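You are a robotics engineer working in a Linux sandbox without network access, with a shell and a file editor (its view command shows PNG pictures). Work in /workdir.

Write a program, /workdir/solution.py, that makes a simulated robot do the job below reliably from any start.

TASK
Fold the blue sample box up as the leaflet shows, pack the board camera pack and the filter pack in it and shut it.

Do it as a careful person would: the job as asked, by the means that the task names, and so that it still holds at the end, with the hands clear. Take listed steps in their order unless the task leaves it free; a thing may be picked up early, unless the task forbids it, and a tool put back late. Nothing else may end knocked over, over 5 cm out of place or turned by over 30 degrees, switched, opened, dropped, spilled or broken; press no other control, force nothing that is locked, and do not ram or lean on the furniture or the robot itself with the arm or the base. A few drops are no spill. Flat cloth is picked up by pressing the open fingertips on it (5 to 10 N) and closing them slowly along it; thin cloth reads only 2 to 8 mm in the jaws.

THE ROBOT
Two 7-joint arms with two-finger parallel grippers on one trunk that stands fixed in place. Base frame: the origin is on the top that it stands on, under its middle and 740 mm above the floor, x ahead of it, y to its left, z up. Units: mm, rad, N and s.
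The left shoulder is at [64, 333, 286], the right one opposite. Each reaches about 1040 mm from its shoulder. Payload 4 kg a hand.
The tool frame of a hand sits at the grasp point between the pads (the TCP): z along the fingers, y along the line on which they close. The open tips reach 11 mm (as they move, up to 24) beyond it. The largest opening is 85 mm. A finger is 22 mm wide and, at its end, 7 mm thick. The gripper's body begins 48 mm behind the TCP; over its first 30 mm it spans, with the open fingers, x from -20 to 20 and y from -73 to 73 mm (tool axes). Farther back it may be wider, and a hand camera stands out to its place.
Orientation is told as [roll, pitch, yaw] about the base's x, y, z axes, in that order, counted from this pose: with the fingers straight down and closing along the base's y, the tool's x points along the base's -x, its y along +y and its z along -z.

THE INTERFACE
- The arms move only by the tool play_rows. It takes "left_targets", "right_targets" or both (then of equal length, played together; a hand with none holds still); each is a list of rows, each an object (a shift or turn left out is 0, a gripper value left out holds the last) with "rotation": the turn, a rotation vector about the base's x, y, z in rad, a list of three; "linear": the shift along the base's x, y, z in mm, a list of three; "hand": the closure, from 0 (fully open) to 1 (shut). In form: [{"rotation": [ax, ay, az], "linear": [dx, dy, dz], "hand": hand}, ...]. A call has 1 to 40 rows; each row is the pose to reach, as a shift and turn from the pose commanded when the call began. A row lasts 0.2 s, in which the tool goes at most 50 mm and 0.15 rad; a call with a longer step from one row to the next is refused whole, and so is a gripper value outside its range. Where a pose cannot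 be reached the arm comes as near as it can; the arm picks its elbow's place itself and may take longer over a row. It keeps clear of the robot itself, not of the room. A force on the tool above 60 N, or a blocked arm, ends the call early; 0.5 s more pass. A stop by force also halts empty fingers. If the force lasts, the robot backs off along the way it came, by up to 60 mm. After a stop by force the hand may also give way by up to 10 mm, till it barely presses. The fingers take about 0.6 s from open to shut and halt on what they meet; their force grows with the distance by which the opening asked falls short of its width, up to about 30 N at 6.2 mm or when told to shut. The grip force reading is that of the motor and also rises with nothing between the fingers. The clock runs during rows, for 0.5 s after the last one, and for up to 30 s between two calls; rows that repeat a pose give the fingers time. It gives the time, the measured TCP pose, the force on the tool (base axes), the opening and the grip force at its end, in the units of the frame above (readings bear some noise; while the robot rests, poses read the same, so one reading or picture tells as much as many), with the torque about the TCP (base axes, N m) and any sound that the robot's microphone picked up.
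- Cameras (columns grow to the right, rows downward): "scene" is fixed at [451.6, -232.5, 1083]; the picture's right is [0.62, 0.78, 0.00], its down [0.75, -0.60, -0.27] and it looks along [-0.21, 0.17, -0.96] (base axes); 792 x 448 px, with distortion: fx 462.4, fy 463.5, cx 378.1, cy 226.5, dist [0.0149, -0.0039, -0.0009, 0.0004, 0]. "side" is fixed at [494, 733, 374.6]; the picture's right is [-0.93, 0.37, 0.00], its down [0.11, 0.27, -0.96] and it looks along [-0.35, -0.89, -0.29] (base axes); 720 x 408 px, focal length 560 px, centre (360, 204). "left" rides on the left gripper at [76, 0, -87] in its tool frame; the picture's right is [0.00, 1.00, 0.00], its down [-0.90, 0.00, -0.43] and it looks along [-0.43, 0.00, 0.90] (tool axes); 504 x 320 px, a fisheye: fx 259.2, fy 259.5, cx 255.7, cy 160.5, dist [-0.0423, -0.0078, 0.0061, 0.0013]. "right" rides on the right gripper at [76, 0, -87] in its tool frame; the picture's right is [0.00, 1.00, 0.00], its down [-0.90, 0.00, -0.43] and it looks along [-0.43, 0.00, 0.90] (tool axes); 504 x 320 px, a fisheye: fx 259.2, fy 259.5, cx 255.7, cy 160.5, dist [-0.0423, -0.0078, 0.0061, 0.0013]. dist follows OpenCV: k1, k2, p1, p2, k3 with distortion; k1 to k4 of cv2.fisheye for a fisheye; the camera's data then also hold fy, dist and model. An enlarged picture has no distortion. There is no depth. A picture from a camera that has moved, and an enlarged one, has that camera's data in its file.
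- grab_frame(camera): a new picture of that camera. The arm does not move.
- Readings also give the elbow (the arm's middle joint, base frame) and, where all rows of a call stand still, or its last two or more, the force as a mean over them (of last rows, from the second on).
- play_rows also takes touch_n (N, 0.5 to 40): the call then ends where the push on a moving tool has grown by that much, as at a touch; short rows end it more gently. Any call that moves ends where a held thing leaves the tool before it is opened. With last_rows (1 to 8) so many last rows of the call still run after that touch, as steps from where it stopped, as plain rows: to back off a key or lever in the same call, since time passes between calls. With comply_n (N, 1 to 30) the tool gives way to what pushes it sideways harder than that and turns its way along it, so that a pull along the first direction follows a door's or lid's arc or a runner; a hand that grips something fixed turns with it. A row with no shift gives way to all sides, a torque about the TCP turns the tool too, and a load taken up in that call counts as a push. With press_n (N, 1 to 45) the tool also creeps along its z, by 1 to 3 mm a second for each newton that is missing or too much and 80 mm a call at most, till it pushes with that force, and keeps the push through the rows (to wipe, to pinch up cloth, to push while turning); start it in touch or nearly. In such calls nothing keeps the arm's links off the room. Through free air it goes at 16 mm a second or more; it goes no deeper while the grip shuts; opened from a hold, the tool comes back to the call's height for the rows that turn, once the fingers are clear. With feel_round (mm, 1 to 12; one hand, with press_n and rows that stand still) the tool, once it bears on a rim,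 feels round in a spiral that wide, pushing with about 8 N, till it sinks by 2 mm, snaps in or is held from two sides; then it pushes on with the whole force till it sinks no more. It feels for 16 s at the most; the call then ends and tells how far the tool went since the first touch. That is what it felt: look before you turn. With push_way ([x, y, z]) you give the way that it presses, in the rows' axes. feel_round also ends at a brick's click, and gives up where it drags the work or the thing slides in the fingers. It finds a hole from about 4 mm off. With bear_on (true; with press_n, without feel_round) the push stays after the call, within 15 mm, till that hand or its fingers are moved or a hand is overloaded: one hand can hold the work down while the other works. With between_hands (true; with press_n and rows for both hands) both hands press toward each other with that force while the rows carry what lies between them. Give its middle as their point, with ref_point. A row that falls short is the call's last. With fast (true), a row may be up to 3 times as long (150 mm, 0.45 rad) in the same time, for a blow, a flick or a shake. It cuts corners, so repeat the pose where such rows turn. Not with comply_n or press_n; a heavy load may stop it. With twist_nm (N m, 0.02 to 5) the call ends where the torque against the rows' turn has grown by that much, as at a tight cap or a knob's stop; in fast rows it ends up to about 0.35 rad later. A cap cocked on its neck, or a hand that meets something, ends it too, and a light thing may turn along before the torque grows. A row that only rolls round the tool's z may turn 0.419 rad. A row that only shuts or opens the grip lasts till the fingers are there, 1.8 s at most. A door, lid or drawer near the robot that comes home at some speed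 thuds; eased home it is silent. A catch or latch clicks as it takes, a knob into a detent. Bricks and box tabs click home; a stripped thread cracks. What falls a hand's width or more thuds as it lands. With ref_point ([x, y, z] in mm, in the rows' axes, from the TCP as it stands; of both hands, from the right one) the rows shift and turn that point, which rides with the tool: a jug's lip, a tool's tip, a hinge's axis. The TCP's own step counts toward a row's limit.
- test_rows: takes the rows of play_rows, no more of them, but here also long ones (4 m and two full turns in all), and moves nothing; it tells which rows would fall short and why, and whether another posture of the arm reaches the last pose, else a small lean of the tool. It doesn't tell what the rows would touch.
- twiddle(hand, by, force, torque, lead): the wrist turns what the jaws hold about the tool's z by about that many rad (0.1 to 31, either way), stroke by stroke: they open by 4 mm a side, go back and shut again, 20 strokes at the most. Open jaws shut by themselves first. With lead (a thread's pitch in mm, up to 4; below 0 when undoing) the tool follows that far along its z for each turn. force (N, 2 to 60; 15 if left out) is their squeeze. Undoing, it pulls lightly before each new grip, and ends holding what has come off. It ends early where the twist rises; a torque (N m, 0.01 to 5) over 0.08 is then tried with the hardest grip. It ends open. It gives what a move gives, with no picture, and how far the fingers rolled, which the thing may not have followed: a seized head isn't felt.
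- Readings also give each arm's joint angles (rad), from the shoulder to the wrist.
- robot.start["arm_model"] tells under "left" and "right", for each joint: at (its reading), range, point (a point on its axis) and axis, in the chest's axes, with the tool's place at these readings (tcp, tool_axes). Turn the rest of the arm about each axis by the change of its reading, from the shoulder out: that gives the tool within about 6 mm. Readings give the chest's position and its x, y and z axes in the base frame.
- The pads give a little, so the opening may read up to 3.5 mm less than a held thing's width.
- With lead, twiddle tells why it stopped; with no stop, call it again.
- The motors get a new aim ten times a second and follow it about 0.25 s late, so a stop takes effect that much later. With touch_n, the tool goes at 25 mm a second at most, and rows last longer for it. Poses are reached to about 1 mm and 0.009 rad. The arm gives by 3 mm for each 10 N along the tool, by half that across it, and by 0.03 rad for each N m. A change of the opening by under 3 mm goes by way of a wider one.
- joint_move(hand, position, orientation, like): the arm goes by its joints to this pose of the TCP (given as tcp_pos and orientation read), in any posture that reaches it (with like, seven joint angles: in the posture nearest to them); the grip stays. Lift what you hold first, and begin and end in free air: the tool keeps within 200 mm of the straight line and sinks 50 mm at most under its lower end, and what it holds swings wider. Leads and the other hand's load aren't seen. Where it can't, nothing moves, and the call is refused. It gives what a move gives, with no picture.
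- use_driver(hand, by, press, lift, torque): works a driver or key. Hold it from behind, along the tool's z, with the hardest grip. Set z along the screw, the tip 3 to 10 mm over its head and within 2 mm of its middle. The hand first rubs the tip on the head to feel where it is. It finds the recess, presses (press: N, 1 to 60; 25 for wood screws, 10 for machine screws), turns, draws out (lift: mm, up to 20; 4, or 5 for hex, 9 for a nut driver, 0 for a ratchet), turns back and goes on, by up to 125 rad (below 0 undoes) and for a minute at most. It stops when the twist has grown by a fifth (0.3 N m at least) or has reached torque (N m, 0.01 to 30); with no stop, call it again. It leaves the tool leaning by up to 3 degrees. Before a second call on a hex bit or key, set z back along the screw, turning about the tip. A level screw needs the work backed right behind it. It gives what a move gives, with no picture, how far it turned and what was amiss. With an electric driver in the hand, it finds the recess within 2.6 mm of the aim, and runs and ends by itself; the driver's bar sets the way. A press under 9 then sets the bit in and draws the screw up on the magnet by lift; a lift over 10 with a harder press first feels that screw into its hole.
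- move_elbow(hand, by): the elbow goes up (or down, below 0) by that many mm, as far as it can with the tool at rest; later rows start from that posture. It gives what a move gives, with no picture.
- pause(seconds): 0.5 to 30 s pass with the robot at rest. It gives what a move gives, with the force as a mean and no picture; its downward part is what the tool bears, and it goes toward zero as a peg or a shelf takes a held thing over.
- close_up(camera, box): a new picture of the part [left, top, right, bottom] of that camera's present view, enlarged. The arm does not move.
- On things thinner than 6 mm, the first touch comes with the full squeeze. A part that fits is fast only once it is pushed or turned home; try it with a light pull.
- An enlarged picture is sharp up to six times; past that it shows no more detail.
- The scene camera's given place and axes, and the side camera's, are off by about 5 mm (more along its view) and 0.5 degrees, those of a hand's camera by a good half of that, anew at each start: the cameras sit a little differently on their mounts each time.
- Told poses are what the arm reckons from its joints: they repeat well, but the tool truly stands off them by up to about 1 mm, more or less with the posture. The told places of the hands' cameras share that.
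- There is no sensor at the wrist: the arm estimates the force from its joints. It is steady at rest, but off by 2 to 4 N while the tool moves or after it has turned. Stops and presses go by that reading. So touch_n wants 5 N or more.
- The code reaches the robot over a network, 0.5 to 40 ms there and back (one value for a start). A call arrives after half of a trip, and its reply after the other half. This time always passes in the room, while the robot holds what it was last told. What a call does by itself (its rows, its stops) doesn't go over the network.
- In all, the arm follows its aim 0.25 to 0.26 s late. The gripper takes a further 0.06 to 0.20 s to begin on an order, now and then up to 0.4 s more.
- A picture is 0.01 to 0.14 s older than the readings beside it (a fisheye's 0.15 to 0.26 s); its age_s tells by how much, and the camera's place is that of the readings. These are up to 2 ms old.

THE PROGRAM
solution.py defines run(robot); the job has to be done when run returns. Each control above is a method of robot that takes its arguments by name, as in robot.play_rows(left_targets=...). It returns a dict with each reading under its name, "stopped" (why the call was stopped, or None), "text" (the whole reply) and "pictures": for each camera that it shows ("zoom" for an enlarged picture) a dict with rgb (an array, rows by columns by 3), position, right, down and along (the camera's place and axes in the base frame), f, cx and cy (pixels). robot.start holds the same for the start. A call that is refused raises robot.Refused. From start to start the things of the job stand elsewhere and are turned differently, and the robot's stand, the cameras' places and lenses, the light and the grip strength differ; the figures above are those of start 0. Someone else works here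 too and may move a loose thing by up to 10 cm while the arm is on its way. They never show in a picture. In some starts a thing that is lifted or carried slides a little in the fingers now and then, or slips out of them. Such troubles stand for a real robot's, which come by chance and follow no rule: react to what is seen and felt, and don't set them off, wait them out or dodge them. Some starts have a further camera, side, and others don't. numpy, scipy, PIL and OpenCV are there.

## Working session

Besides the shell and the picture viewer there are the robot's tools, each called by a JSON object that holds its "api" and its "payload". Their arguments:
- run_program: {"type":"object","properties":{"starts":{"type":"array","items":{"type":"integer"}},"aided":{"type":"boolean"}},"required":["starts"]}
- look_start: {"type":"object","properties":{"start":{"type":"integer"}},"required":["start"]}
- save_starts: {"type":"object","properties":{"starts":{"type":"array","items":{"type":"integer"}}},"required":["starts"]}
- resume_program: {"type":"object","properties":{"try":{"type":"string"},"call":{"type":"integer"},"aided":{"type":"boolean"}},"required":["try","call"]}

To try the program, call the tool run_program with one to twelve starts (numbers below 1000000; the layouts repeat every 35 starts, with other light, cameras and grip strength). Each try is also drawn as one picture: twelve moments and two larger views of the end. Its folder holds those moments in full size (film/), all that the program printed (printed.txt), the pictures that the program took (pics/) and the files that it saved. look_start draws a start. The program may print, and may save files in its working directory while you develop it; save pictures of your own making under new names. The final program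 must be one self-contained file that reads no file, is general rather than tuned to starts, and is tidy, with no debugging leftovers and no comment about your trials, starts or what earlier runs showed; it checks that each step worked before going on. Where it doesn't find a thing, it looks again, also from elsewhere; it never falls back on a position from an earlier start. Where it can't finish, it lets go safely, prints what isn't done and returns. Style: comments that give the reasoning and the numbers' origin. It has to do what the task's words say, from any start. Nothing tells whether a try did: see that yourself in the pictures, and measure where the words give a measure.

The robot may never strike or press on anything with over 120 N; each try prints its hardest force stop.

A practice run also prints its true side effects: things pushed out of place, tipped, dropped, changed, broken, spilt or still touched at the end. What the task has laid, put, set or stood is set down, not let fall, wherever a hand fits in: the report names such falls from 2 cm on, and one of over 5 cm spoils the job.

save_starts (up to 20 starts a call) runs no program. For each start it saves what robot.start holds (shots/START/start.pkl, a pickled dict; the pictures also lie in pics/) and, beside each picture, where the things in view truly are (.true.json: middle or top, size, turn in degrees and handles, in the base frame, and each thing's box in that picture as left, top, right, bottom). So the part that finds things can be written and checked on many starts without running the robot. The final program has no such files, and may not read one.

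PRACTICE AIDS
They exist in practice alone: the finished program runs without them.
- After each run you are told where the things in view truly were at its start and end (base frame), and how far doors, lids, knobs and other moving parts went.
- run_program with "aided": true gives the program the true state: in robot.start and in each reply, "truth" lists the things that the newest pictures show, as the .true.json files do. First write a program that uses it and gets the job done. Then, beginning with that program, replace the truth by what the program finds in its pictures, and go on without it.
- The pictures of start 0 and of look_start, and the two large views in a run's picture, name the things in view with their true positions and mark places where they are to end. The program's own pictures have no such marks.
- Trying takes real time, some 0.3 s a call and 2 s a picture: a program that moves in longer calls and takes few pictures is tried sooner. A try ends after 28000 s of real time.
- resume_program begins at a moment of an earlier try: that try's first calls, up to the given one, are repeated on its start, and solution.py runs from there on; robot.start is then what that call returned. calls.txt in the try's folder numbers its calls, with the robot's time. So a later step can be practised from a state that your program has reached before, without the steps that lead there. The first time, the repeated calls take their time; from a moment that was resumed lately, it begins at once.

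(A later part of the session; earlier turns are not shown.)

```bash
cd /workdir/dev; ls -la . src; wc -l src/*; cat b.sh p.sh q.sh; cat dbg.py
```

```text
.:
total 14772
drwxr-xr-x 3 agent agent    4096 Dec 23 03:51 .
drwxr-xr-x 8 agent agent    4096 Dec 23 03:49 ..
-rw-r--r-- 1 agent agent 1582922 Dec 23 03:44 a.png
-rw-r--r-- 1 agent agent 2358158 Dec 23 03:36 b.png
-rwxr-xr-x 1 agent agent     356 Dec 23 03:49 b.sh
-rw-r--r-- 1 agent agent    1117 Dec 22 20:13 cam.py
-rw-r--r-- 1 agent agent    4131 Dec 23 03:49 dbg.py
-rw-r--r-- 1 agent agent    1061 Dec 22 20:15 e1.py
-rw-r--r-- 1 agent agent    1424 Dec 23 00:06 e10.py
-rw-r--r-- 1 agent agent    1067 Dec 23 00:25 e11.py
-rw-r--r-- 1 agent agent    1174 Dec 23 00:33 e12.py
-rw-r--r-- 1 agent agent     704 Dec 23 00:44 e13.py
-rw-r--r-- 1 agent agent     609 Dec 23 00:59 e14.py
-rw-r--r-- 1 agent agent     311 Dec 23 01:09 e15.py
-rw-r--r-- 1 agent agent     477 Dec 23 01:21 e16.py
-rw-r--r-- 1 agent agent     598 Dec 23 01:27 e17.py
-rw-r--r-- 1 agent agent     439 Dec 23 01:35 e18.py
-rw-r--r-- 1 agent agent     277 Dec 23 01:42 e19.py
-rw-r--r-- 1 agent agent     745 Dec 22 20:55 e2.py
-rw-r--r-- 1 agent agent     652 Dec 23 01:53 e20.py
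-rw-r--r-- 1 agent agent    1010 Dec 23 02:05 e21.py
-rw-r--r-- 1 agent agent    1298 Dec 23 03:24 e22.py
-rw-r--r-- 1 agent agent    1582 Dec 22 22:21 e3.py
-rw-r--r-- 1 agent agent     970 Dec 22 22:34 e4.py
-rw-r--r-- 1 agent agent     483 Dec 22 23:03 e5.py
-rw-r--r-- 1 agent agent     986 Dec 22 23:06 e6.py
-rw-r--r-- 1 agent agent    1529 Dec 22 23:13 e7.py
-rw-r--r-- 1 agent agent     833 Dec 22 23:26 e8.py
-rw-r--r-- 1 agent agent     820 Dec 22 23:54 e9.py
-rw-r--r-- 1 agent agent     199 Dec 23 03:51 ed.py
-rw-r--r-- 1 agent agent    2407 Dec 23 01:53 geo.py
-rw-r--r-- 1 agent agent    6028 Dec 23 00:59 lib0.py
-rw-r--r-- 1 agent agent 3686345 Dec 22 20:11 m0.png
-rw-r--r-- 1 agent agent 3762096 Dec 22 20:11 m1.png
-rw-r--r-- 1 agent agent 3513504 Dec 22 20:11 m2.png
-rw-r--r-- 1 agent agent    1845 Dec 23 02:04 map.py
-rw-r--r-- 1 agent agent    4573 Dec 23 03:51 mock.py
-rw-r--r-- 1 agent agent    6725 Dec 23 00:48 model.py
-rw-r--r-- 1 agent agent     627 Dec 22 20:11 mont.py
-rw-r--r-- 1 agent agent     695 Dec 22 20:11 ov.py
-rwxr-xr-x 1 agent agent     172 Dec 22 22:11 p.sh
-rwxr-xr-x 1 agent agent     110 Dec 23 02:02 q.sh
-rwxr-xr-x 1 agent agent      83 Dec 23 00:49 run.sh
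drwxr-xr-x 2 agent agent    4096 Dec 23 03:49 src
-rw-r--r-- 1 agent agent    7609 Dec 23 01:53 steps.py
-rw-r--r-- 1 agent agent     298 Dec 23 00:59 t1.py
-rw-r--r-- 1 agent agent    1147 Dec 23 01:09 t2.py
-rw-r--r-- 1 agent agent    1182 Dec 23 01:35 t3.py
-rw-r--r-- 1 agent agent     352 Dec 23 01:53 t4.py
-rw-r--r-- 1 agent agent     936 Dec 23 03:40 tv.py
-rw-r--r-- 1 agent agent     440 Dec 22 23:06 z.py

src:
total 92
drwxr-xr-x 2 agent agent  4096 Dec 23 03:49 .
drwxr-xr-x 3 agent agent  4096 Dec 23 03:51 ..
-rw-r--r-- 1 agent agent  6928 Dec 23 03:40 1_geo.py
-rw-r--r-- 1 agent agent 10453 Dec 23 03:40 2_see.py
-rw-r--r-- 1 agent agent 10314 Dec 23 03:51 3_arms.py
-rw-r--r-- 1 agent agent 24696 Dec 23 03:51 4_job.py
-rw-r--r-- 1 agent agent 22062 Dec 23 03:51 5_fold.py
  193 src/1_geo.py
  205 src/2_see.py
  234 src/3_arms.py
  493 src/4_job.py
  455 src/5_fold.py
 1580 total
#!/bin/bash
# b.sh [STOP] [run stage] : dev build ; b.sh final : plain build
cd /workdir/dev
if [ "$1" = final ]; then cat src/*.py > /workdir/solution.py; exit; fi
R=None; [ -n "$2" ] && R="('$2','$3')"
( cat src/*.py dbg.py; [ -f extra.py ] && cat extra.py; echo "STOP='$1';RESUME=$R" ) > /workdir/solution.py; python3 -m py_compile /workdir/solution.py
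#!/bin/bash
# print last n runs
for d in $(ls -d /workdir/runs/* | sort -V | tail -${1:-1}); do echo "== $d"; grep -v '^ *$' $d/printed.txt | cut -c1-${2:-220}; done; date
#!/bin/bash
./p.sh ${1:-1} 200 | sed -E 's/ (F=90|F=89|[lr][fb]e=(90|89)|[lr]o=(90|89)|[lr]t=8.|[lr]i=9.)//g'


# ======================= development hooks =======================
import pickle,traceback,glob
np.set_printoptions(precision=1,suppress=True,linewidth=200)
SHN={'front wall':'F','back wall':'B','right front ear':'rfe','left front ear':'lfe','right back ear':'rbe','left back ear':'lbe','right outer wall':'ro','right wall top':'rt','right inner wall':'ri','left outer wall':'lo','left wall top':'lt','left inner wall':'li','lid':'L','right lid wing':'rw','left lid wing':'lw','tuck flap':'T'}
def fm(v,n=0): return '('+' '.join(f'{x:.{n}f}' for x in v)+')'
class Proxy:
    def __init__(s,r): s._r=r;s.n=0;s.start=r.start;s.Refused=r.Refused;s.last=r.start;s.fmax=0;s.log=open('trace.txt','w');s.where=''
    def __getattr__(s,k):
        def f(**kw):
            o=getattr(s._r,k)(**kw);s.n+=1;s.last={**s.last,**o}
            ex=[l for l in o['text'].split('\n') if any(w in l for w in('out of reach','stopped','heard')) and 'as much as was asked' not in l]
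            if ex: print(f'   [{s.n}] >>',' | '.join(ex)[:230])
            st=[x.name+':'+str(x.lineno) for x in traceback.extract_stack()[:-1] if x.name not in('f','g','play','move','move_both','run','<module>','<listcomp>')][-3:]
            s.log.write(f"{s.n} {k} {'/'.join(st)} {s.state(True)}\n");s.log.flush()
            return o
        return f
    def truth(s): return {t['name'].replace('blue sample box ',''):t for t in s.last.get('truth',[])}
    def state(s,hands=False):
        T=s.truth();b=T.get('blue sample box');o=s.last;t=f"t={o['time_s']:.0f} "
        if hands:
            for h in('left','right'): t+=f"{h[0].upper()}{fm(o[h+'_tcp_pos'])} F{fm(o[h+'_ft_force'])} o{o[h+'_opening']:.0f} "
        if b: t+=f"box{fm(b['centre'])}{b['yaw']:.0f},{b['tilt']:.0f} "
        return t+' '.join(f"{v}={T[k]['now']:.0f}" for k,v in SHN.items() if k in T and abs(T[k]['now'])>=1)
def hook(name,after):
    old=getattr(Job,name)
    def g(self,*a,**k):
        r=old(self,*a,**k);after(self,r,*a,**k);return r
    setattr(Job,name,g)
_fit=fit_box;FIRM=[0]
def fit_box(*a,**k):
    r=_fit(*a,**k);FIRM[0]=r[1];return r
def _loc(j,r,views,calibrate=False):
    p=j.robot;b=p.truth().get('blue sample box');e=fm(j.box.numbers()-vec(*b['centre'][:2],b['yaw']),1) if b else ''
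    pickle.dump((p.n,[(v.camera,v.mount) for v in views],j.box.numbers(),j.folds,b),open(f'loc{p.n:03d}.pkl','wb'))
    print(f'  [{p.n}] locate {r} {fm(j.box.numbers(),1)} err{e} f{FIRM[0]:.0f}')
hook('locate',_loc)
def _spot(j,r,pack,*a):
    t=j.robot.truth().get(pack.name)
    print(f'  [{j.robot.n}] spot {pack.name[:6]} {r}',fm(pack.place.numbers()) if r else '',(fm(t['centre']),t['yaw']) if t else '')
hook('spot',_spot)
for _n in('seat_side','shut_lid'): hook(_n,lambda j,r,*a,_n=_n:print(f'  {_n} {r:.1f}'))
def run(robot):
    p=Proxy(robot);job=Job(p);steps=job.steps();names=[s.__name__ for s in steps];i0=0;t0=time.time()
    if RESUME:
        d=glob.glob(f'/workdir/runs/{RESUME[0]}*')[0];i0=names.index(RESUME[1])
        S=pickle.load(open(glob.glob(d+f'/**/st_{RESUME[1]}.pkl',recursive=True)[0],'rb'))
        p.n=S['n'];job.box=S['box'] is not None and Place(*S['box']);job.folds=S['folds'];job.mounts=S['mounts'];job.leaflet_ahead=S['la']
        for k,q in zip(job.packs,S['packs']): k.place=None if q is None else Place(*q)
        job.arms.aim,job.arms.holds,job.arms.pressing=S['aim'],S['holds'],S['pressing'];job.__dict__.update(S.get('more',{}))
    for st in steps[i0:]:
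        pickle.dump(dict(n=p.n,box=job.box.numbers() if job.box else None,folds=job.folds,mounts=job.mounts,la=job.leaflet_ahead,packs=[k.place.numbers() if k.place else None for k in job.packs],aim=job.arms.aim,holds=job.arms.holds,pressing=job.arms.pressing),open(f'st_{st.__name__}.pkl','wb'))
        if st.__name__==STOP: break
        print(f'[{p.n}] == {st.__name__} real{time.time()-t0:.0f} {p.state()}')
        try: st()
        except Exception as e:
            print('FAILED',repr(e),[x.name+':'+str(x.lineno) for x in traceback.extract_tb(e.__traceback__)]);break
    job.look('scene');print(f'[{p.n}] END real{time.time()-t0:.0f}',p.state(True));print(' '*3000)
```

```bash
cd /workdir/dev; cat src/1_geo.py src/2_see.py
```

```text
"""Fold the blue sample box as its leaflet shows, pack the two packs and shut it.

Lengths are in mm, angles in degrees, forces in N.  Most moves are written in the
box frame: origin on the table under the middle of the box's floor, x along its
long side, y toward the lid, z up.  The box is folded with its lid toward the
robot, so the box's +x side (side = +1) is the left arm's and -x the right arm's.

Creased card springs back to about 0.6 of the angle at which it was held for a
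few seconds, so whatever has to stand square by itself is first folded to 150.
"""
import time

import cv2
import numpy as np
from scipy.optimize import least_squares, minimize
from scipy.spatial.transform import Rotation

X, Y, Z = np.eye(3)
HAND = {1: "left", -1: "right"}


class Trouble(Exception):
    """A step did not come out as it should."""


# ------------------------------------------------------------------ geometry

def vec(*values):
    return np.array(values, float)


def unit(v):
    return np.asarray(v, float) / np.linalg.norm(v)


def sin(angle):
    return np.sin(np.radians(angle))


def cos(angle):
    return np.cos(np.radians(angle))


def tan(angle):
    return np.tan(np.radians(angle))


def wrap(angle):
    return (angle + 180) % 360 - 180


def heading(v):
    return np.degrees(np.arctan2(v[1], v[0]))


def rot(axis, angle):
    return Rotation.from_rotvec(axis * np.radians(angle)).as_matrix()


def rotvec(matrix):
    return Rotation.from_matrix(matrix).as_rotvec()


class Place:
    """Where a thing stands on the table: its middle and its turn."""

    def __init__(self, x, y, yaw):
        self.middle = vec(x, y, 0)
        self.yaw = wrap(yaw)
        self.axes = rot(Z, yaw)

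    def world(self, points):
        return np.asarray(points, float) @ self.axes.T + self.middle

    def local(self, points):
        return (np.asarray(points, float) - self.middle) @ self.axes

    def numbers(self):
        return vec(self.middle[0], self.middle[1], self.yaw)

    def near(self, other, distance, angle):
        return (np.linalg.norm(self.middle - other.middle) < distance
                and abs(wrap(self.yaw - other.yaw)) < angle)


# ----------------------------------------------------------------- the blank
# The die cut of this kind of box, measured on enlarged pictures.  The card is
# 3 thick and its creases lie in its middle plane.

HALF_CARD = 1.5
HALF_LENGTH, HALF_DEPTH = 88, 54        # of the floor, to its creases
WALL = 61                               # front and back wall, crease to crease
LID = 104.5
RIM = 64                                # top of a rolled side wall
EAR_CREASE, WING_CREASE = 85, 77


def rectangle(x0, x1, y0, y1):
    return [(x0, y0), (x1, y0), (x1, y1), (x0, y1)]


def mirrored(half):
    return half + [(-x, y) for x, y in reversed(half)]


class Panel:
    """One panel of the blank, with points every 4 mm round its flat outline."""

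    def __init__(self, parent, outline, crease, axis):
        self.parent, self.crease, self.axis = parent, vec(*crease, HALF_CARD), axis
        corners = np.array(outline, float)
        turning = np.sign(cv2.contourArea(corners.astype(np.float32), True))
        points, normals = [], []
        for a, b in zip(corners, np.roll(corners, -1, 0)):
            count = max(1, round(np.linalg.norm(b - a) / 4))
            along = unit(b - a)
            for k in range(count):
                points.append([*(a + (b - a) * (k + .5) / count), HALF_CARD])
                normals.append(turning * vec(along[1], -along[0], 0))
        self.points, self.normals = np.array(points), np.array(normals)


def die_cut():
    ear = [(85, 56.5), (130, 56.5), (134.5, 61), (134.5, 97), (109, 111.5), (85, 113)]
    wing = [(77, 117.5), (100, 127), (109, 135), (115, 143), (128.5, 160), (128.5, 194),
            (77, 212.5)]
    inner = [(156, 51), (214.3, 48.3), (214.3, 38), (217.5, 36), (217.5, 20), (214.3, 18)]
    inner += [(x, -y) for x, y in reversed(inner)]
    front = mirrored([(85.5, -54), (85.5, -115), (10.5, -115), (7.4, -107.6), (3, -105)])
    tuck = mirrored([(72.5, 219.5), (72.5, 256), (67, 269), (54.5, 274)])
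    panels = {"floor": Panel(None, rectangle(-88, 88, -54, 54), (0, 0), X),
              "front": Panel("floor", front, (0, -54), -X),
              "back": Panel("floor", rectangle(-85.5, 85.5, 54, 115), (0, 54), X),
              "lid": Panel("back", rectangle(-78.5, 78.5, 115, 219.5), (0, 115), X),
              "tuck": Panel("lid", tuck, (0, 219.5), X)}
    for side in (1, -1):
        for name, parent, outline, crease in (
                ("front ear", "front", [(x, -y) for x, y in ear], EAR_CREASE),
                ("back ear", "back", ear, EAR_CREASE),
                ("wing", "lid", wing, WING_CREASE),
                ("outer", "floor", rectangle(88, 149.5, -55.3, 55.3), 88),
                ("rim", ("outer", side), rectangle(149.5, 156, -51, 51), 149.5),
                ("inner", ("rim", side), inner, 156)):
            panels[name, side] = Panel(parent, [(side * x, y) for x, y in outline],
                                       (side * crease, 0), -side * Y)
    return panels


PANELS = die_cut()
OUTLINE = np.vstack([panel.points[::3] for panel in PANELS.values()])


def panel_frame(name, folds):
    """Turn and shift that take a panel from the flat blank to its folded place."""
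    panel = PANELS[name]
    if panel.parent is None:
        return np.eye(3), np.zeros(3)
    turn, shift = panel_frame(panel.parent, folds)
    own = rot(panel.axis, folds.get(name, 0))
    return turn @ own, turn @ (panel.crease - own @ panel.crease) + shift


def is_steady(name, folds):
    """Whether a panel's place is certain: it lies flat or is locked at 90."""
    if name is None:
        return True
    return folds.get(name, 0) in (0, 90) and is_steady(PANELS[name].parent, folds)


class Pack:
    """A pack and the print on its top: title, dark dot, blue stripe with a logo."""

    WIDTH = 48

    def __init__(self, name, length, height, ground, dot_y, dot_radius):
        self.name, self.length, self.height = name, length, height
        self.place = None
        x, y = np.meshgrid(np.arange(.25, length, .5) - length / 2, np.arange(-23.75, 24, .5))
        top = np.ones(x.shape + (3,), np.float32) * np.float32(ground)
        top[(abs(y - 14.7) < 2.7) & (abs(x) < .41 * length)] *= .65
        top[np.hypot(x, y - dot_y) < dot_radius] = (55, 55, 55)
        top[y < -11] = (55, 85, 135)
        top[(abs(y + 17.5) < 3.5) & (abs(x) < .24 * length)] = (135, 160, 195)
        inside = np.s_[3:-2:3, 3:-2:3]
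        self.points = np.c_[x[inside].ravel(), y[inside].ravel()]
        self.colours = cv2.GaussianBlur(top, (0, 0), 3)[inside].reshape(-1, 3)
        self.yellow = ground[0] > 2 * ground[2]


def the_packs():
    return [Pack("board camera pack", 70, 19, (231, 226, 216), -2, 8),
            Pack("filter pack", 56, 18, (204, 163, 37), 0, 6.3)]


# -------------------------------------------------------------------- seeing

def sample(image, pixels):
    """The image's values at these pixels; NaN outside of it."""
    flat = np.float32(pixels).reshape(-1, 2)
    padded = np.zeros((-(-len(flat) // 1024) * 1024, 2), np.float32)
    padded[:len(flat)] = flat
    values = cv2.remap(image, padded.reshape(-1, 1024, 2), None, cv2.INTER_LINEAR,
                       borderValue=(np.nan,) * 4)
    values = values.reshape(-1, *image.shape[2:])[:len(flat)]
    return values.reshape(pixels.shape[:-1] + image.shape[2:])


class View:
    """One picture.  mount is the camera's error on its mount: shift, then turn (rad)."""

    def __init__(self, camera, picture, mount):
        self.camera, self.data, self.mount = camera, picture, mount
        self.position = np.array(picture["position"], float)
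        self.axes = np.array([picture[k] for k in ("right", "down", "along")], float).T
        # Table, floor and arms are grey, so the picture's median gives the colour cast.
        rgb = np.float32(picture["rgb"])
        lit = rgb[rgb.sum(2) > 150]
        cast = np.median(lit / lit.mean(1, keepdims=True), 0) if len(lit) else np.ones(3)
        self.rgb = rgb / np.float32(cast)
        soft = cv2.GaussianBlur(self.rgb, (0, 0), .7)
        self.bright = soft.mean(2)
        self.blue = soft[..., 2] - soft[..., 0]
        # (blue - red) / brightness is about 1 on the card, lit or shaded, and 0 on grey.
        self.card = np.clip((self.blue / (self.bright + 10) - .2) / .4, 0, 1)

    def project(self, points, mount=None):
        mount = self.mount if mount is None else mount
        axes = self.axes @ Rotation.from_rotvec(mount[3:]).as_matrix()
        x, y, z = np.moveaxis((points - self.position - self.axes @ mount[:3]) @ axes, -1, 0)
        k = self.data.get("dist")
        if self.data.get("model") == "fisheye":
            r = np.hypot(x, y) + 1e-9
            t = np.minimum(np.arctan2(r, z), 1.4)
            scale = t * np.polyval([*k[::-1], 1], t * t) / r
            x, y = x * scale, y * scale
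        else:
            x, y = (np.clip(v / np.maximum(z, 1), -2, 2) for v in (x, y))
            if k is not None:
                r2 = x * x + y * y
                scale = 1 + r2 * (k[0] + r2 * (k[1] + r2 * k[4]))
                x, y = (x * scale + 2 * k[2] * x * y + k[3] * (r2 + 2 * x * x),
                        y * scale + 2 * k[3] * x * y + k[2] * (r2 + 2 * y * y))
        f = self.data["f"]
        return np.stack([f * x + self.data["cx"], self.data.get("fy", f) * y + self.data["cy"]], -1)


def silhouette(view, place, folds):
    """Points and outward normals (box frame) where steady blue card meets the table."""
    eye = place.local(view.position)
    cover = np.zeros((1200, 1600), np.uint8)
    margin = 300                        # so that card outside of the picture is covered too
    points, normals = [], []
    for name, panel in PANELS.items():
        turn, shift = panel_frame(name, folds)
        face = panel.points @ turn.T + shift
        face += turn[:, 2] * HALF_CARD * np.sign((eye - face[0]) @ turn[:, 2])
        cv2.fillPoly(cover, [np.int32(np.round(view.project(place.world(face)) + margin))], 1)
        if is_steady(name, folds) and abs(unit(eye - face.mean(0)) @ turn[:, 2]) > .2:
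            points.append(face)
            normals.append(panel.normals @ turn.T)
    points, normals = np.vstack(points), np.vstack(normals)
    pixels, ways, scale = edge_in_picture(view, place, points, normals)
    reach = np.maximum(scale[:, None] * vec(4, 8), vec(2.5, 4))
    beyond = pixels[:, None] + ways[:, None] * reach[..., None] + margin
    free = sample(np.float32(cover), beyond).sum(1) < .1
    return points[free], normals[free]


def edge_in_picture(view, place, points, normals):
    """Pixels of edge points, their normals in the picture, and pixels for each mm."""
    pixels = view.project(place.world(points))
    out = view.project(place.world(points + normals)) - pixels
    scale = np.linalg.norm(out, axis=1) + 1e-9
    return pixels, out / scale[:, None], scale


def search_box(views, folds, guess, span, turn_span):
    """Coarse search: the place at which the silhouette has card inside and none outside."""
    step = 10 if span > 60 else 5
    shifts = np.arange(-span, span + 1, step)
    grid = np.stack(np.meshgrid(shifts, shifts, [0]), -1).reshape(-1, 1, 3)
    outlines = []
    for view in views:
        points, normals = silhouette(view, guess, folds)
        every = max(1, len(points) // 90)
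        outlines.append((points[::every], normals[::every]))
    best = (-np.inf, guess)
    for turn in np.arange(-turn_span, turn_span + .1, step / 2):
        place = Place(*guess.middle[:2], guess.yaw + turn)
        score = np.zeros(len(grid))
        for view, (points, normals) in zip(views, outlines):
            inside, outside = (
                sample(view.card, view.project(place.world(points + way * normals) + grid))
                for way in (-step, step))
            score += np.nansum(inside - outside, 1)
        k = score.argmax()
        if score[k] > best[0]:
            best = (score[k], Place(*(place.middle + grid[k, 0])[:2], place.yaw))
    return best[1]


def find_edges(view, place, folds, reach):
    """Where, within reach of each silhouette point, the picture steps from card to table."""
    points, normals = silhouette(view, place, folds)
    pixels, ways, scale = edge_in_picture(view, place, points, normals)
    steps = np.arange(-24, 24.1, .5)
    lines = pixels[:, None] + ways[:, None] * steps[:, None]
    blue, card, bright = (sample(image, lines) for image in (view.blue, view.card, view.bright))
    found = []
    for k in range(len(points)):
        drop = np.nan_to_num(blue[k, :-4] - blue[k, 4:])
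        drop[abs(steps[2:-2]) > np.clip(reach * scale[k], 1.5, 19)] = 0
        i = drop.argmax() + 2
        if not 7 <= i < len(steps) - 7:
            continue
        # The black fingers hide card too: beyond a true edge lies something lighter.
        if card[k, i - 6] > .6 and card[k, i + 6] < .35 and bright[k, i + 6] > .7 * bright[k, i - 6]:
            profile = blue[k, i - 6:i + 7]
            share = (profile - profile[-1]) / (profile[0] - profile[-1] + 1e-6)
            found.append((k, steps[i - 6] + .5 * (np.clip(share, 0, 1).sum() - .5)))
    keep = np.array([k for k, _ in found], int)
    seen = pixels[keep] + ways[keep] * np.array([offset for _, offset in found])[:, None]
    return points[keep], normals[keep], seen, ways[keep]


def fit_box(views, folds, place, calibrate=False):
    """Refine the box's place on its edges.  Returns it, how well they fix it, and the mounts.

    With calibrate, the cameras' mounts are fitted too, held by their stated
    tolerances (3 mm and 0.3 degrees on a hand, 5 mm and 0.5 degrees when fixed).
    """
    cameras = sorted({view.camera for view in views}) if calibrate else []
    spread = np.concatenate([vec(3, 3, 3, .005, .005, .005) * (1.7 if name == "scene" else 1)
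                             for name in cameras] + [[]])
    values = np.concatenate([place.numbers(), np.zeros(len(spread))])

    def mounts(values):
        return dict(zip(cameras, (values[3:] * spread).reshape(-1, 6)))

    def misses(values, edges):
        place, fitted = Place(*values[:3]), mounts(values)
        return [((view.project(place.world(points), fitted.get(view.camera)) - seen) * ways).sum(1)
                for view, (points, _, seen, ways) in zip(views, edges)]

    for reach, tolerance in ((12, 2), (6, 1), (3, .6)):
        edges = [find_edges(view, Place(*values[:3]), folds, reach) for view in views]
        if sum(len(edge[0]) for edge in edges) < 12:
            return place, 0, {}
        start = values[:3].copy()
        values = least_squares(
            lambda v: np.concatenate(misses(v, edges) + [v[3:], (v[:3] - start) / 30]),
            values, loss="cauchy", f_scale=tolerance).x
        for view in views:
            view.mount = mounts(values).get(view.camera, view.mount)
    # Firmness: the number of edge points that hold the place in its least held direction.
    held = np.zeros((3, 3))
    for (points, normals, _, _), miss in zip(edges, misses(values, edges)):
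        rows = np.c_[normals[:, :2], np.cross(points, normals)[:, 2] / 100][abs(miss) < 1]
        held += rows.T @ rows
    return Place(*values[:3]), np.linalg.eigvalsh(held)[0], mounts(values)


def print_match(view, pack, z, poses):
    """Correlation of the pack's print with the picture, for rows of (x, y, yaw)."""
    c, s = cos(poses[:, 2:]), sin(poses[:, 2:])
    x, y = pack.points.T
    points = np.stack([poses[:, :1] + c * x - s * y, poses[:, 1:2] + s * x + c * y,
                       np.full((len(poses), len(x)), float(z))], -1)
    seen = sample(view.rgb, view.project(points))
    yellow = seen[..., 0].mean(1) > 1.35 * seen[..., 2].mean(1)
    seen, model = seen - seen.mean(1, keepdims=True), pack.colours - pack.colours.mean(0)
    match = (seen * model).sum((1, 2)) / np.sqrt(((seen ** 2).sum((1, 2)) + 1) * (model ** 2).sum())
    return np.where(yellow == pack.yellow, np.nan_to_num(match), 0)


def find_pack(view, pack, z, xs, ys):
    """The pack with its top at height z within these ranges, and how well its print matches."""
    step = 1.5
    x, y = np.meshgrid(np.arange(*xs, step), np.arange(*ys, step))
    plane = sample(view.bright, view.project(np.stack([x, y, np.full(x.shape, float(z))], -1)))
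    plane = np.nan_to_num(plane)
    # Every dark spot of about the dot's size is tried in all turns.
    spot = cv2.GaussianBlur(plane, (0, 0), 7) - cv2.GaussianBlur(plane, (0, 0), 2.5)
    peaks = np.flatnonzero((spot == cv2.dilate(spot, np.ones((7, 7)))) & (spot > 4) & (plane > 0))
    peaks = peaks[np.argsort(-spot.flat[peaks])[:150]]
    if not len(peaks):
        return None, 0
    poses = np.array([(x.flat[k], y.flat[k], yaw) for k in peaks for yaw in range(0, 360, 15)])
    best = (None, 0)
    for k in np.argsort(-print_match(view, pack, z, poses))[:3]:
        fit = minimize(lambda pose: -print_match(view, pack, z, pose[None])[0], poses[k],
                       method="Nelder-Mead",
                       options={"initial_simplex": poses[k] + np.r_[[[0, 0, 0]], np.diag([2, 2, 6])],
                                "xatol": .1, "fatol": 1e-4})
        if -fit.fun > best[1]:
            best = (Place(*fit.x), -fit.fun)
    return best
```

```bash
cd /workdir/dev; cat src/3_arms.py
```

```text
# ------------------------------------------------------------------ the arms

SIDE = {"left": 1, "right": -1}
SHOULDER = {"left": vec(60, 330, 286), "right": vec(60, -330, 286)}
WRIST = 309.5                           # from the wrist's centre to the TCP
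OPEN = 85


def tool(camera_toward, lean_x=0, lean_y=0):
    """Axes of a hand that points down, its wrist leaning toward +x and +y."""
    z = -unit([tan(lean_x), tan(lean_y), 1])
    x = rot(Z, camera_toward) @ X
    x = unit(x - z * (x @ z))
    return np.stack([x, np.cross(z, x), z], 1)


def side_tool(side, camera_toward, lean_out=0, lean_y=0):
    """The same for either side of the box: 0 has the camera outward, -90 to the front."""
    return tool(camera_toward if side > 0 else 180 - camera_toward, side * lean_out, lean_y)


def tip_length(opening):
    """The fingertips swing on 57 mm links: 11 past the TCP when open, 24 when shut."""
    return np.sqrt(57.15 ** 2 - (opening / 2 - 6) ** 2) - 32.83


def closure(opening):
    return float(np.clip(1 - opening / 85.3, 0, 1))


def at_tips(tips, axes, opening):
    """A waypoint (TCP, axes, opening) from the point midway between the fingertips."""
    return np.asarray(tips, float) - axes[:, 2] * tip_length(opening), axes, opening


def backed(waypoint, distance):
    """The waypoint drawn back along the fingers."""
    return waypoint[0] - distance * waypoint[1][:, 2], *waypoint[1:]


def shifted(waypoint, shift):
    return waypoint[0] + shift, *waypoint[1:]


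def turned(waypoint, pivot, turn):
    return pivot + turn @ (waypoint[0] - pivot), turn @ waypoint[1], *waypoint[2:]


def tilt_and_spin(hand, position, axes):
    """A tilt vector and a spin about the vertical (rad) that give these axes.

    The last joint's stop lies where the camera points at the arm's own shoulder,
    so the spin is counted from the opposite way.  The folding poses come close to
    that stop from the arm's outer side, so the count runs 20 degrees farther there.
    """
    normal = np.cross(-Z, axes[:, 2])
    size = np.linalg.norm(normal)
    tilt = normal * np.arctan2(size, -axes[2, 2]) / max(size, 1e-12)
    upright = Rotation.from_rotvec(-tilt).as_matrix() @ axes
    outward = heading(position - WRIST * axes[:, 2] - SHOULDER[hand]) + 20 * SIDE[hand]
    return np.r_[tilt, np.radians(outward + wrap(heading(upright[:, 0]) - outward))]


def between(hand, start, end):
    """How tilt and spin change from one waypoint to the next, keeping off the joint's stop."""
    change = tilt_and_spin(hand, *end[:2]) - tilt_and_spin(hand, *start[:2])
    short = np.radians(wrap(np.degrees(change[3])))
    if abs(short) < .8:
        change[3] = short
    return change


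# Balls round a hand, in its tool frame: fingers, links, palm, camera, its bracket, wrist.
HAND_BALLS = np.array([(0, 35, 0, 18), (0, -35, 0, 18), (0, 42, -60, 28), (0, -42, -60, 28),
                       (0, 0, -110, 40), (76, 0, -95, 30), (-52, 0, -112, 26), (40, 0, -168, 45),
                       (0, 0, -190, 47), (0, 0, -250, 47), (0, 0, -310, 50)], float)
# Posts of the robot itself: the mast's foot, the mast, the two arm bases.
POSTS = [(vec(0, 0, 0), vec(0, 0, 70), 68), (vec(0, 0, 100), vec(-60, 0, 600), 30),
         (vec(60, 330, 0), vec(60, 330, 290), 52), (vec(60, -330, 0), vec(60, -330, 290), 52)]
# A leaflet that stands ahead leans back at 36 degrees from about this far out.
LEAFLET_FOOT = 340


def room(hand, waypoint, leaflet_ahead=False):
    """By how much a pose keeps clear of the robot and of the elbow's limit."""
    position, axes = waypoint[:2]
    wrist = position - WRIST * axes[:, 2]
    balls = position + HAND_BALLS[:, :3] @ axes.T
    # With the elbow fully bent the wrist is 243 from the shoulder.  Far across the
    # middle, the hand would meet the other arm.
    gaps = [np.linalg.norm(wrist - SHOULDER[hand]) - 250, SIDE[hand] * wrist[1] + 260]
    for foot, head, radius in POSTS:
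        share = np.clip((balls - foot) @ (head - foot) / np.sum((head - foot) ** 2), 0, 1)
        distance = np.linalg.norm(balls - foot - share[:, None] * (head - foot), axis=1)
        gaps.append((distance - HAND_BALLS[:, 3]).min() - radius)
    if leaflet_ahead:
        depth = (LEAFLET_FOOT - balls[:, 0]) * cos(36) + balls[:, 2] * sin(36)
        gaps.append((depth - HAND_BALLS[:, 3]).min())
    spin = np.degrees(tilt_and_spin(hand, position, axes)[3])
    gaps.append(168 - abs(wrap(spin - heading(wrist - SHOULDER[hand]))))
    return min(gaps)


class Arms:
    """Moves by waypoints (TCP, axes, opening) in the base frame."""

    LEVEL = np.diag([-1., 1, -1])       # the axes at which the orientation reads zero

    def __init__(self, robot):
        self.robot, self.readings = robot, dict(robot.start)
        self.aim = {hand: self.pose(hand) for hand in SHOULDER}
        self.holds = {}                 # hand: least opening while it still has its thing
        self.pressing = set()
        self.clicks = 0

    def pose(self, hand):
        axes = Rotation.from_euler("xyz", self.readings[hand + "_orientation"]).as_matrix()
        return np.array(self.readings[hand + "_tcp_pos"], float), axes @ self.LEVEL

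    def opening(self, hand):
        return self.readings[hand + "_opening"]

    def force(self, hand):
        return np.array(self.readings[hand + "_ft_force"], float)

    def take(self, reply):
        self.readings.update(reply)
        self.clicks += sum(line.count("click") for line in reply["text"].splitlines()
                           if line.startswith("heard"))
        return reply

    def wait(self, seconds):
        self.take(self.robot.pause(seconds=seconds))
        self.check_holds()

    def check_holds(self):
        for hand, least in list(self.holds.items()):
            if self.opening(hand) < least:
                del self.holds[hand]
                raise Trouble(f"the {hand} hand lost its hold")

    def here(self, hand):
        """The waypoint from which the hand's next rows are counted."""
        if hand in self.pressing:
            self.aim[hand] = self.pose(hand)
        return *self.aim[hand][:2], None

    def rows(self, ways, speed):
        """Cut equally long lists of waypoints into rows of 0.2 s."""
        rows, last = {hand: [] for hand in ways}, {hand: self.here(hand) for hand in ways}
        for ends in zip(*ways.values()):
            ends = dict(zip(ways, ends))
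            changes = {hand: between(hand, last[hand], ends[hand]) for hand in ways}
            count = int(np.ceil(max(1, *(
                max(np.linalg.norm(ends[hand][0] - last[hand][0]) / (.2 * speed),
                    np.linalg.norm(changes[hand]) / .135) - 1e-6 for hand in ways))))
            for hand, end in ends.items():
                start = tilt_and_spin(hand, *last[hand][:2])
                for share in np.arange(1, count + 1) / count:
                    state = start + share * changes[hand]
                    axes = Rotation.from_rotvec(state[:3]).as_matrix() @ tool(np.degrees(state[3]))
                    rows[hand].append((last[hand][0] + share * (end[0] - last[hand][0]), axes, end[2]))
            last = ends
        return rows

    def play(self, rows, options):
        targets = {}
        for hand, own in rows.items():
            position, axes = self.aim[hand][:2]
            targets[hand + "_targets"] = [
                {"linear": (row[0] - position).tolist(), "rotation": rotvec(row[1] @ axes.T).tolist(),
                 **({} if row[2] is None else {"hand": closure(row[2])})} for row in own]
        reply = self.take(self.robot.play_rows(**targets, **options))
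        self.pressing -= set(rows)
        for hand in SHOULDER:
            if reply["stopped"] or hand + " hand out of reach" in reply["text"] or (
                    hand in rows and "press_n" in options):
                self.aim[hand] = self.pose(hand)
            elif hand in rows:
                self.aim[hand] = rows[hand][-1]
        return reply

    def move_both(self, ways, speed=200, **options):
        """Play the waypoints.  Returns whether a touch ended them."""
        rows, restarts = self.rows(ways, speed), 0
        first = next(iter(rows))
        while rows[first]:
            part = {hand: own[:40] for hand, own in rows.items()}
            reply = self.play(part, options)
            self.check_holds()
            if not reply["stopped"]:
                rows = {hand: own[40:] for hand, own in rows.items()}
            elif "as much as was asked" in reply["text"]:
                return True
            elif "left the tool" in reply["text"] and restarts < 4:
                # Card that only leant on a finger ends a call this way too: go on from there.
                restarts += 1
                done = int(reply["text"].split("stopped in row")[1].split()[0])
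                rest = {hand: own[max(0, done - 1):] or own[-1:] for hand, own in rows.items()}
                rows = self.rows(rest, 240)
            else:
                raise Trouble(f"a move was stopped: {reply['stopped']}")
        for hand, way in ways.items():
            if "press_n" not in options and np.linalg.norm(self.aim[hand][0] - way[-1][0]) > 12:
                raise Trouble(f"the {hand} hand cannot reach its place")
        return False

    def move(self, hand, *waypoints, **options):
        return self.move_both({hand: waypoints}, **options)

    def shift(self, hand, shift, **options):
        return self.move(hand, shifted(self.here(hand), shift), **options)

    def set_jaws(self, hand, opening):
        self.holds.pop(hand, None)
        self.move(hand, (*self.here(hand)[:2], opening))

    def grasp(self, hand, least, most, what):
        self.set_jaws(hand, 0)
        if not least <= self.opening(hand) <= most:
            raise Trouble(f"the {hand} hand did not get hold of {what}")
        self.holds[hand] = least

    def touch(self, hand, way, what, force=6):
        if not self.shift(hand, way, touch_n=force):
            raise Trouble(f"the {hand} hand did not feel {what}")

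    def press(self, hand, force, way=-Z):
        """Bear down from a touch and stay so while the other hand works."""
        self.move(hand, *[self.here(hand)] * 7, press_n=force, bear_on=True,
                  push_way=unit(way).tolist())
        self.pressing.add(hand)
```

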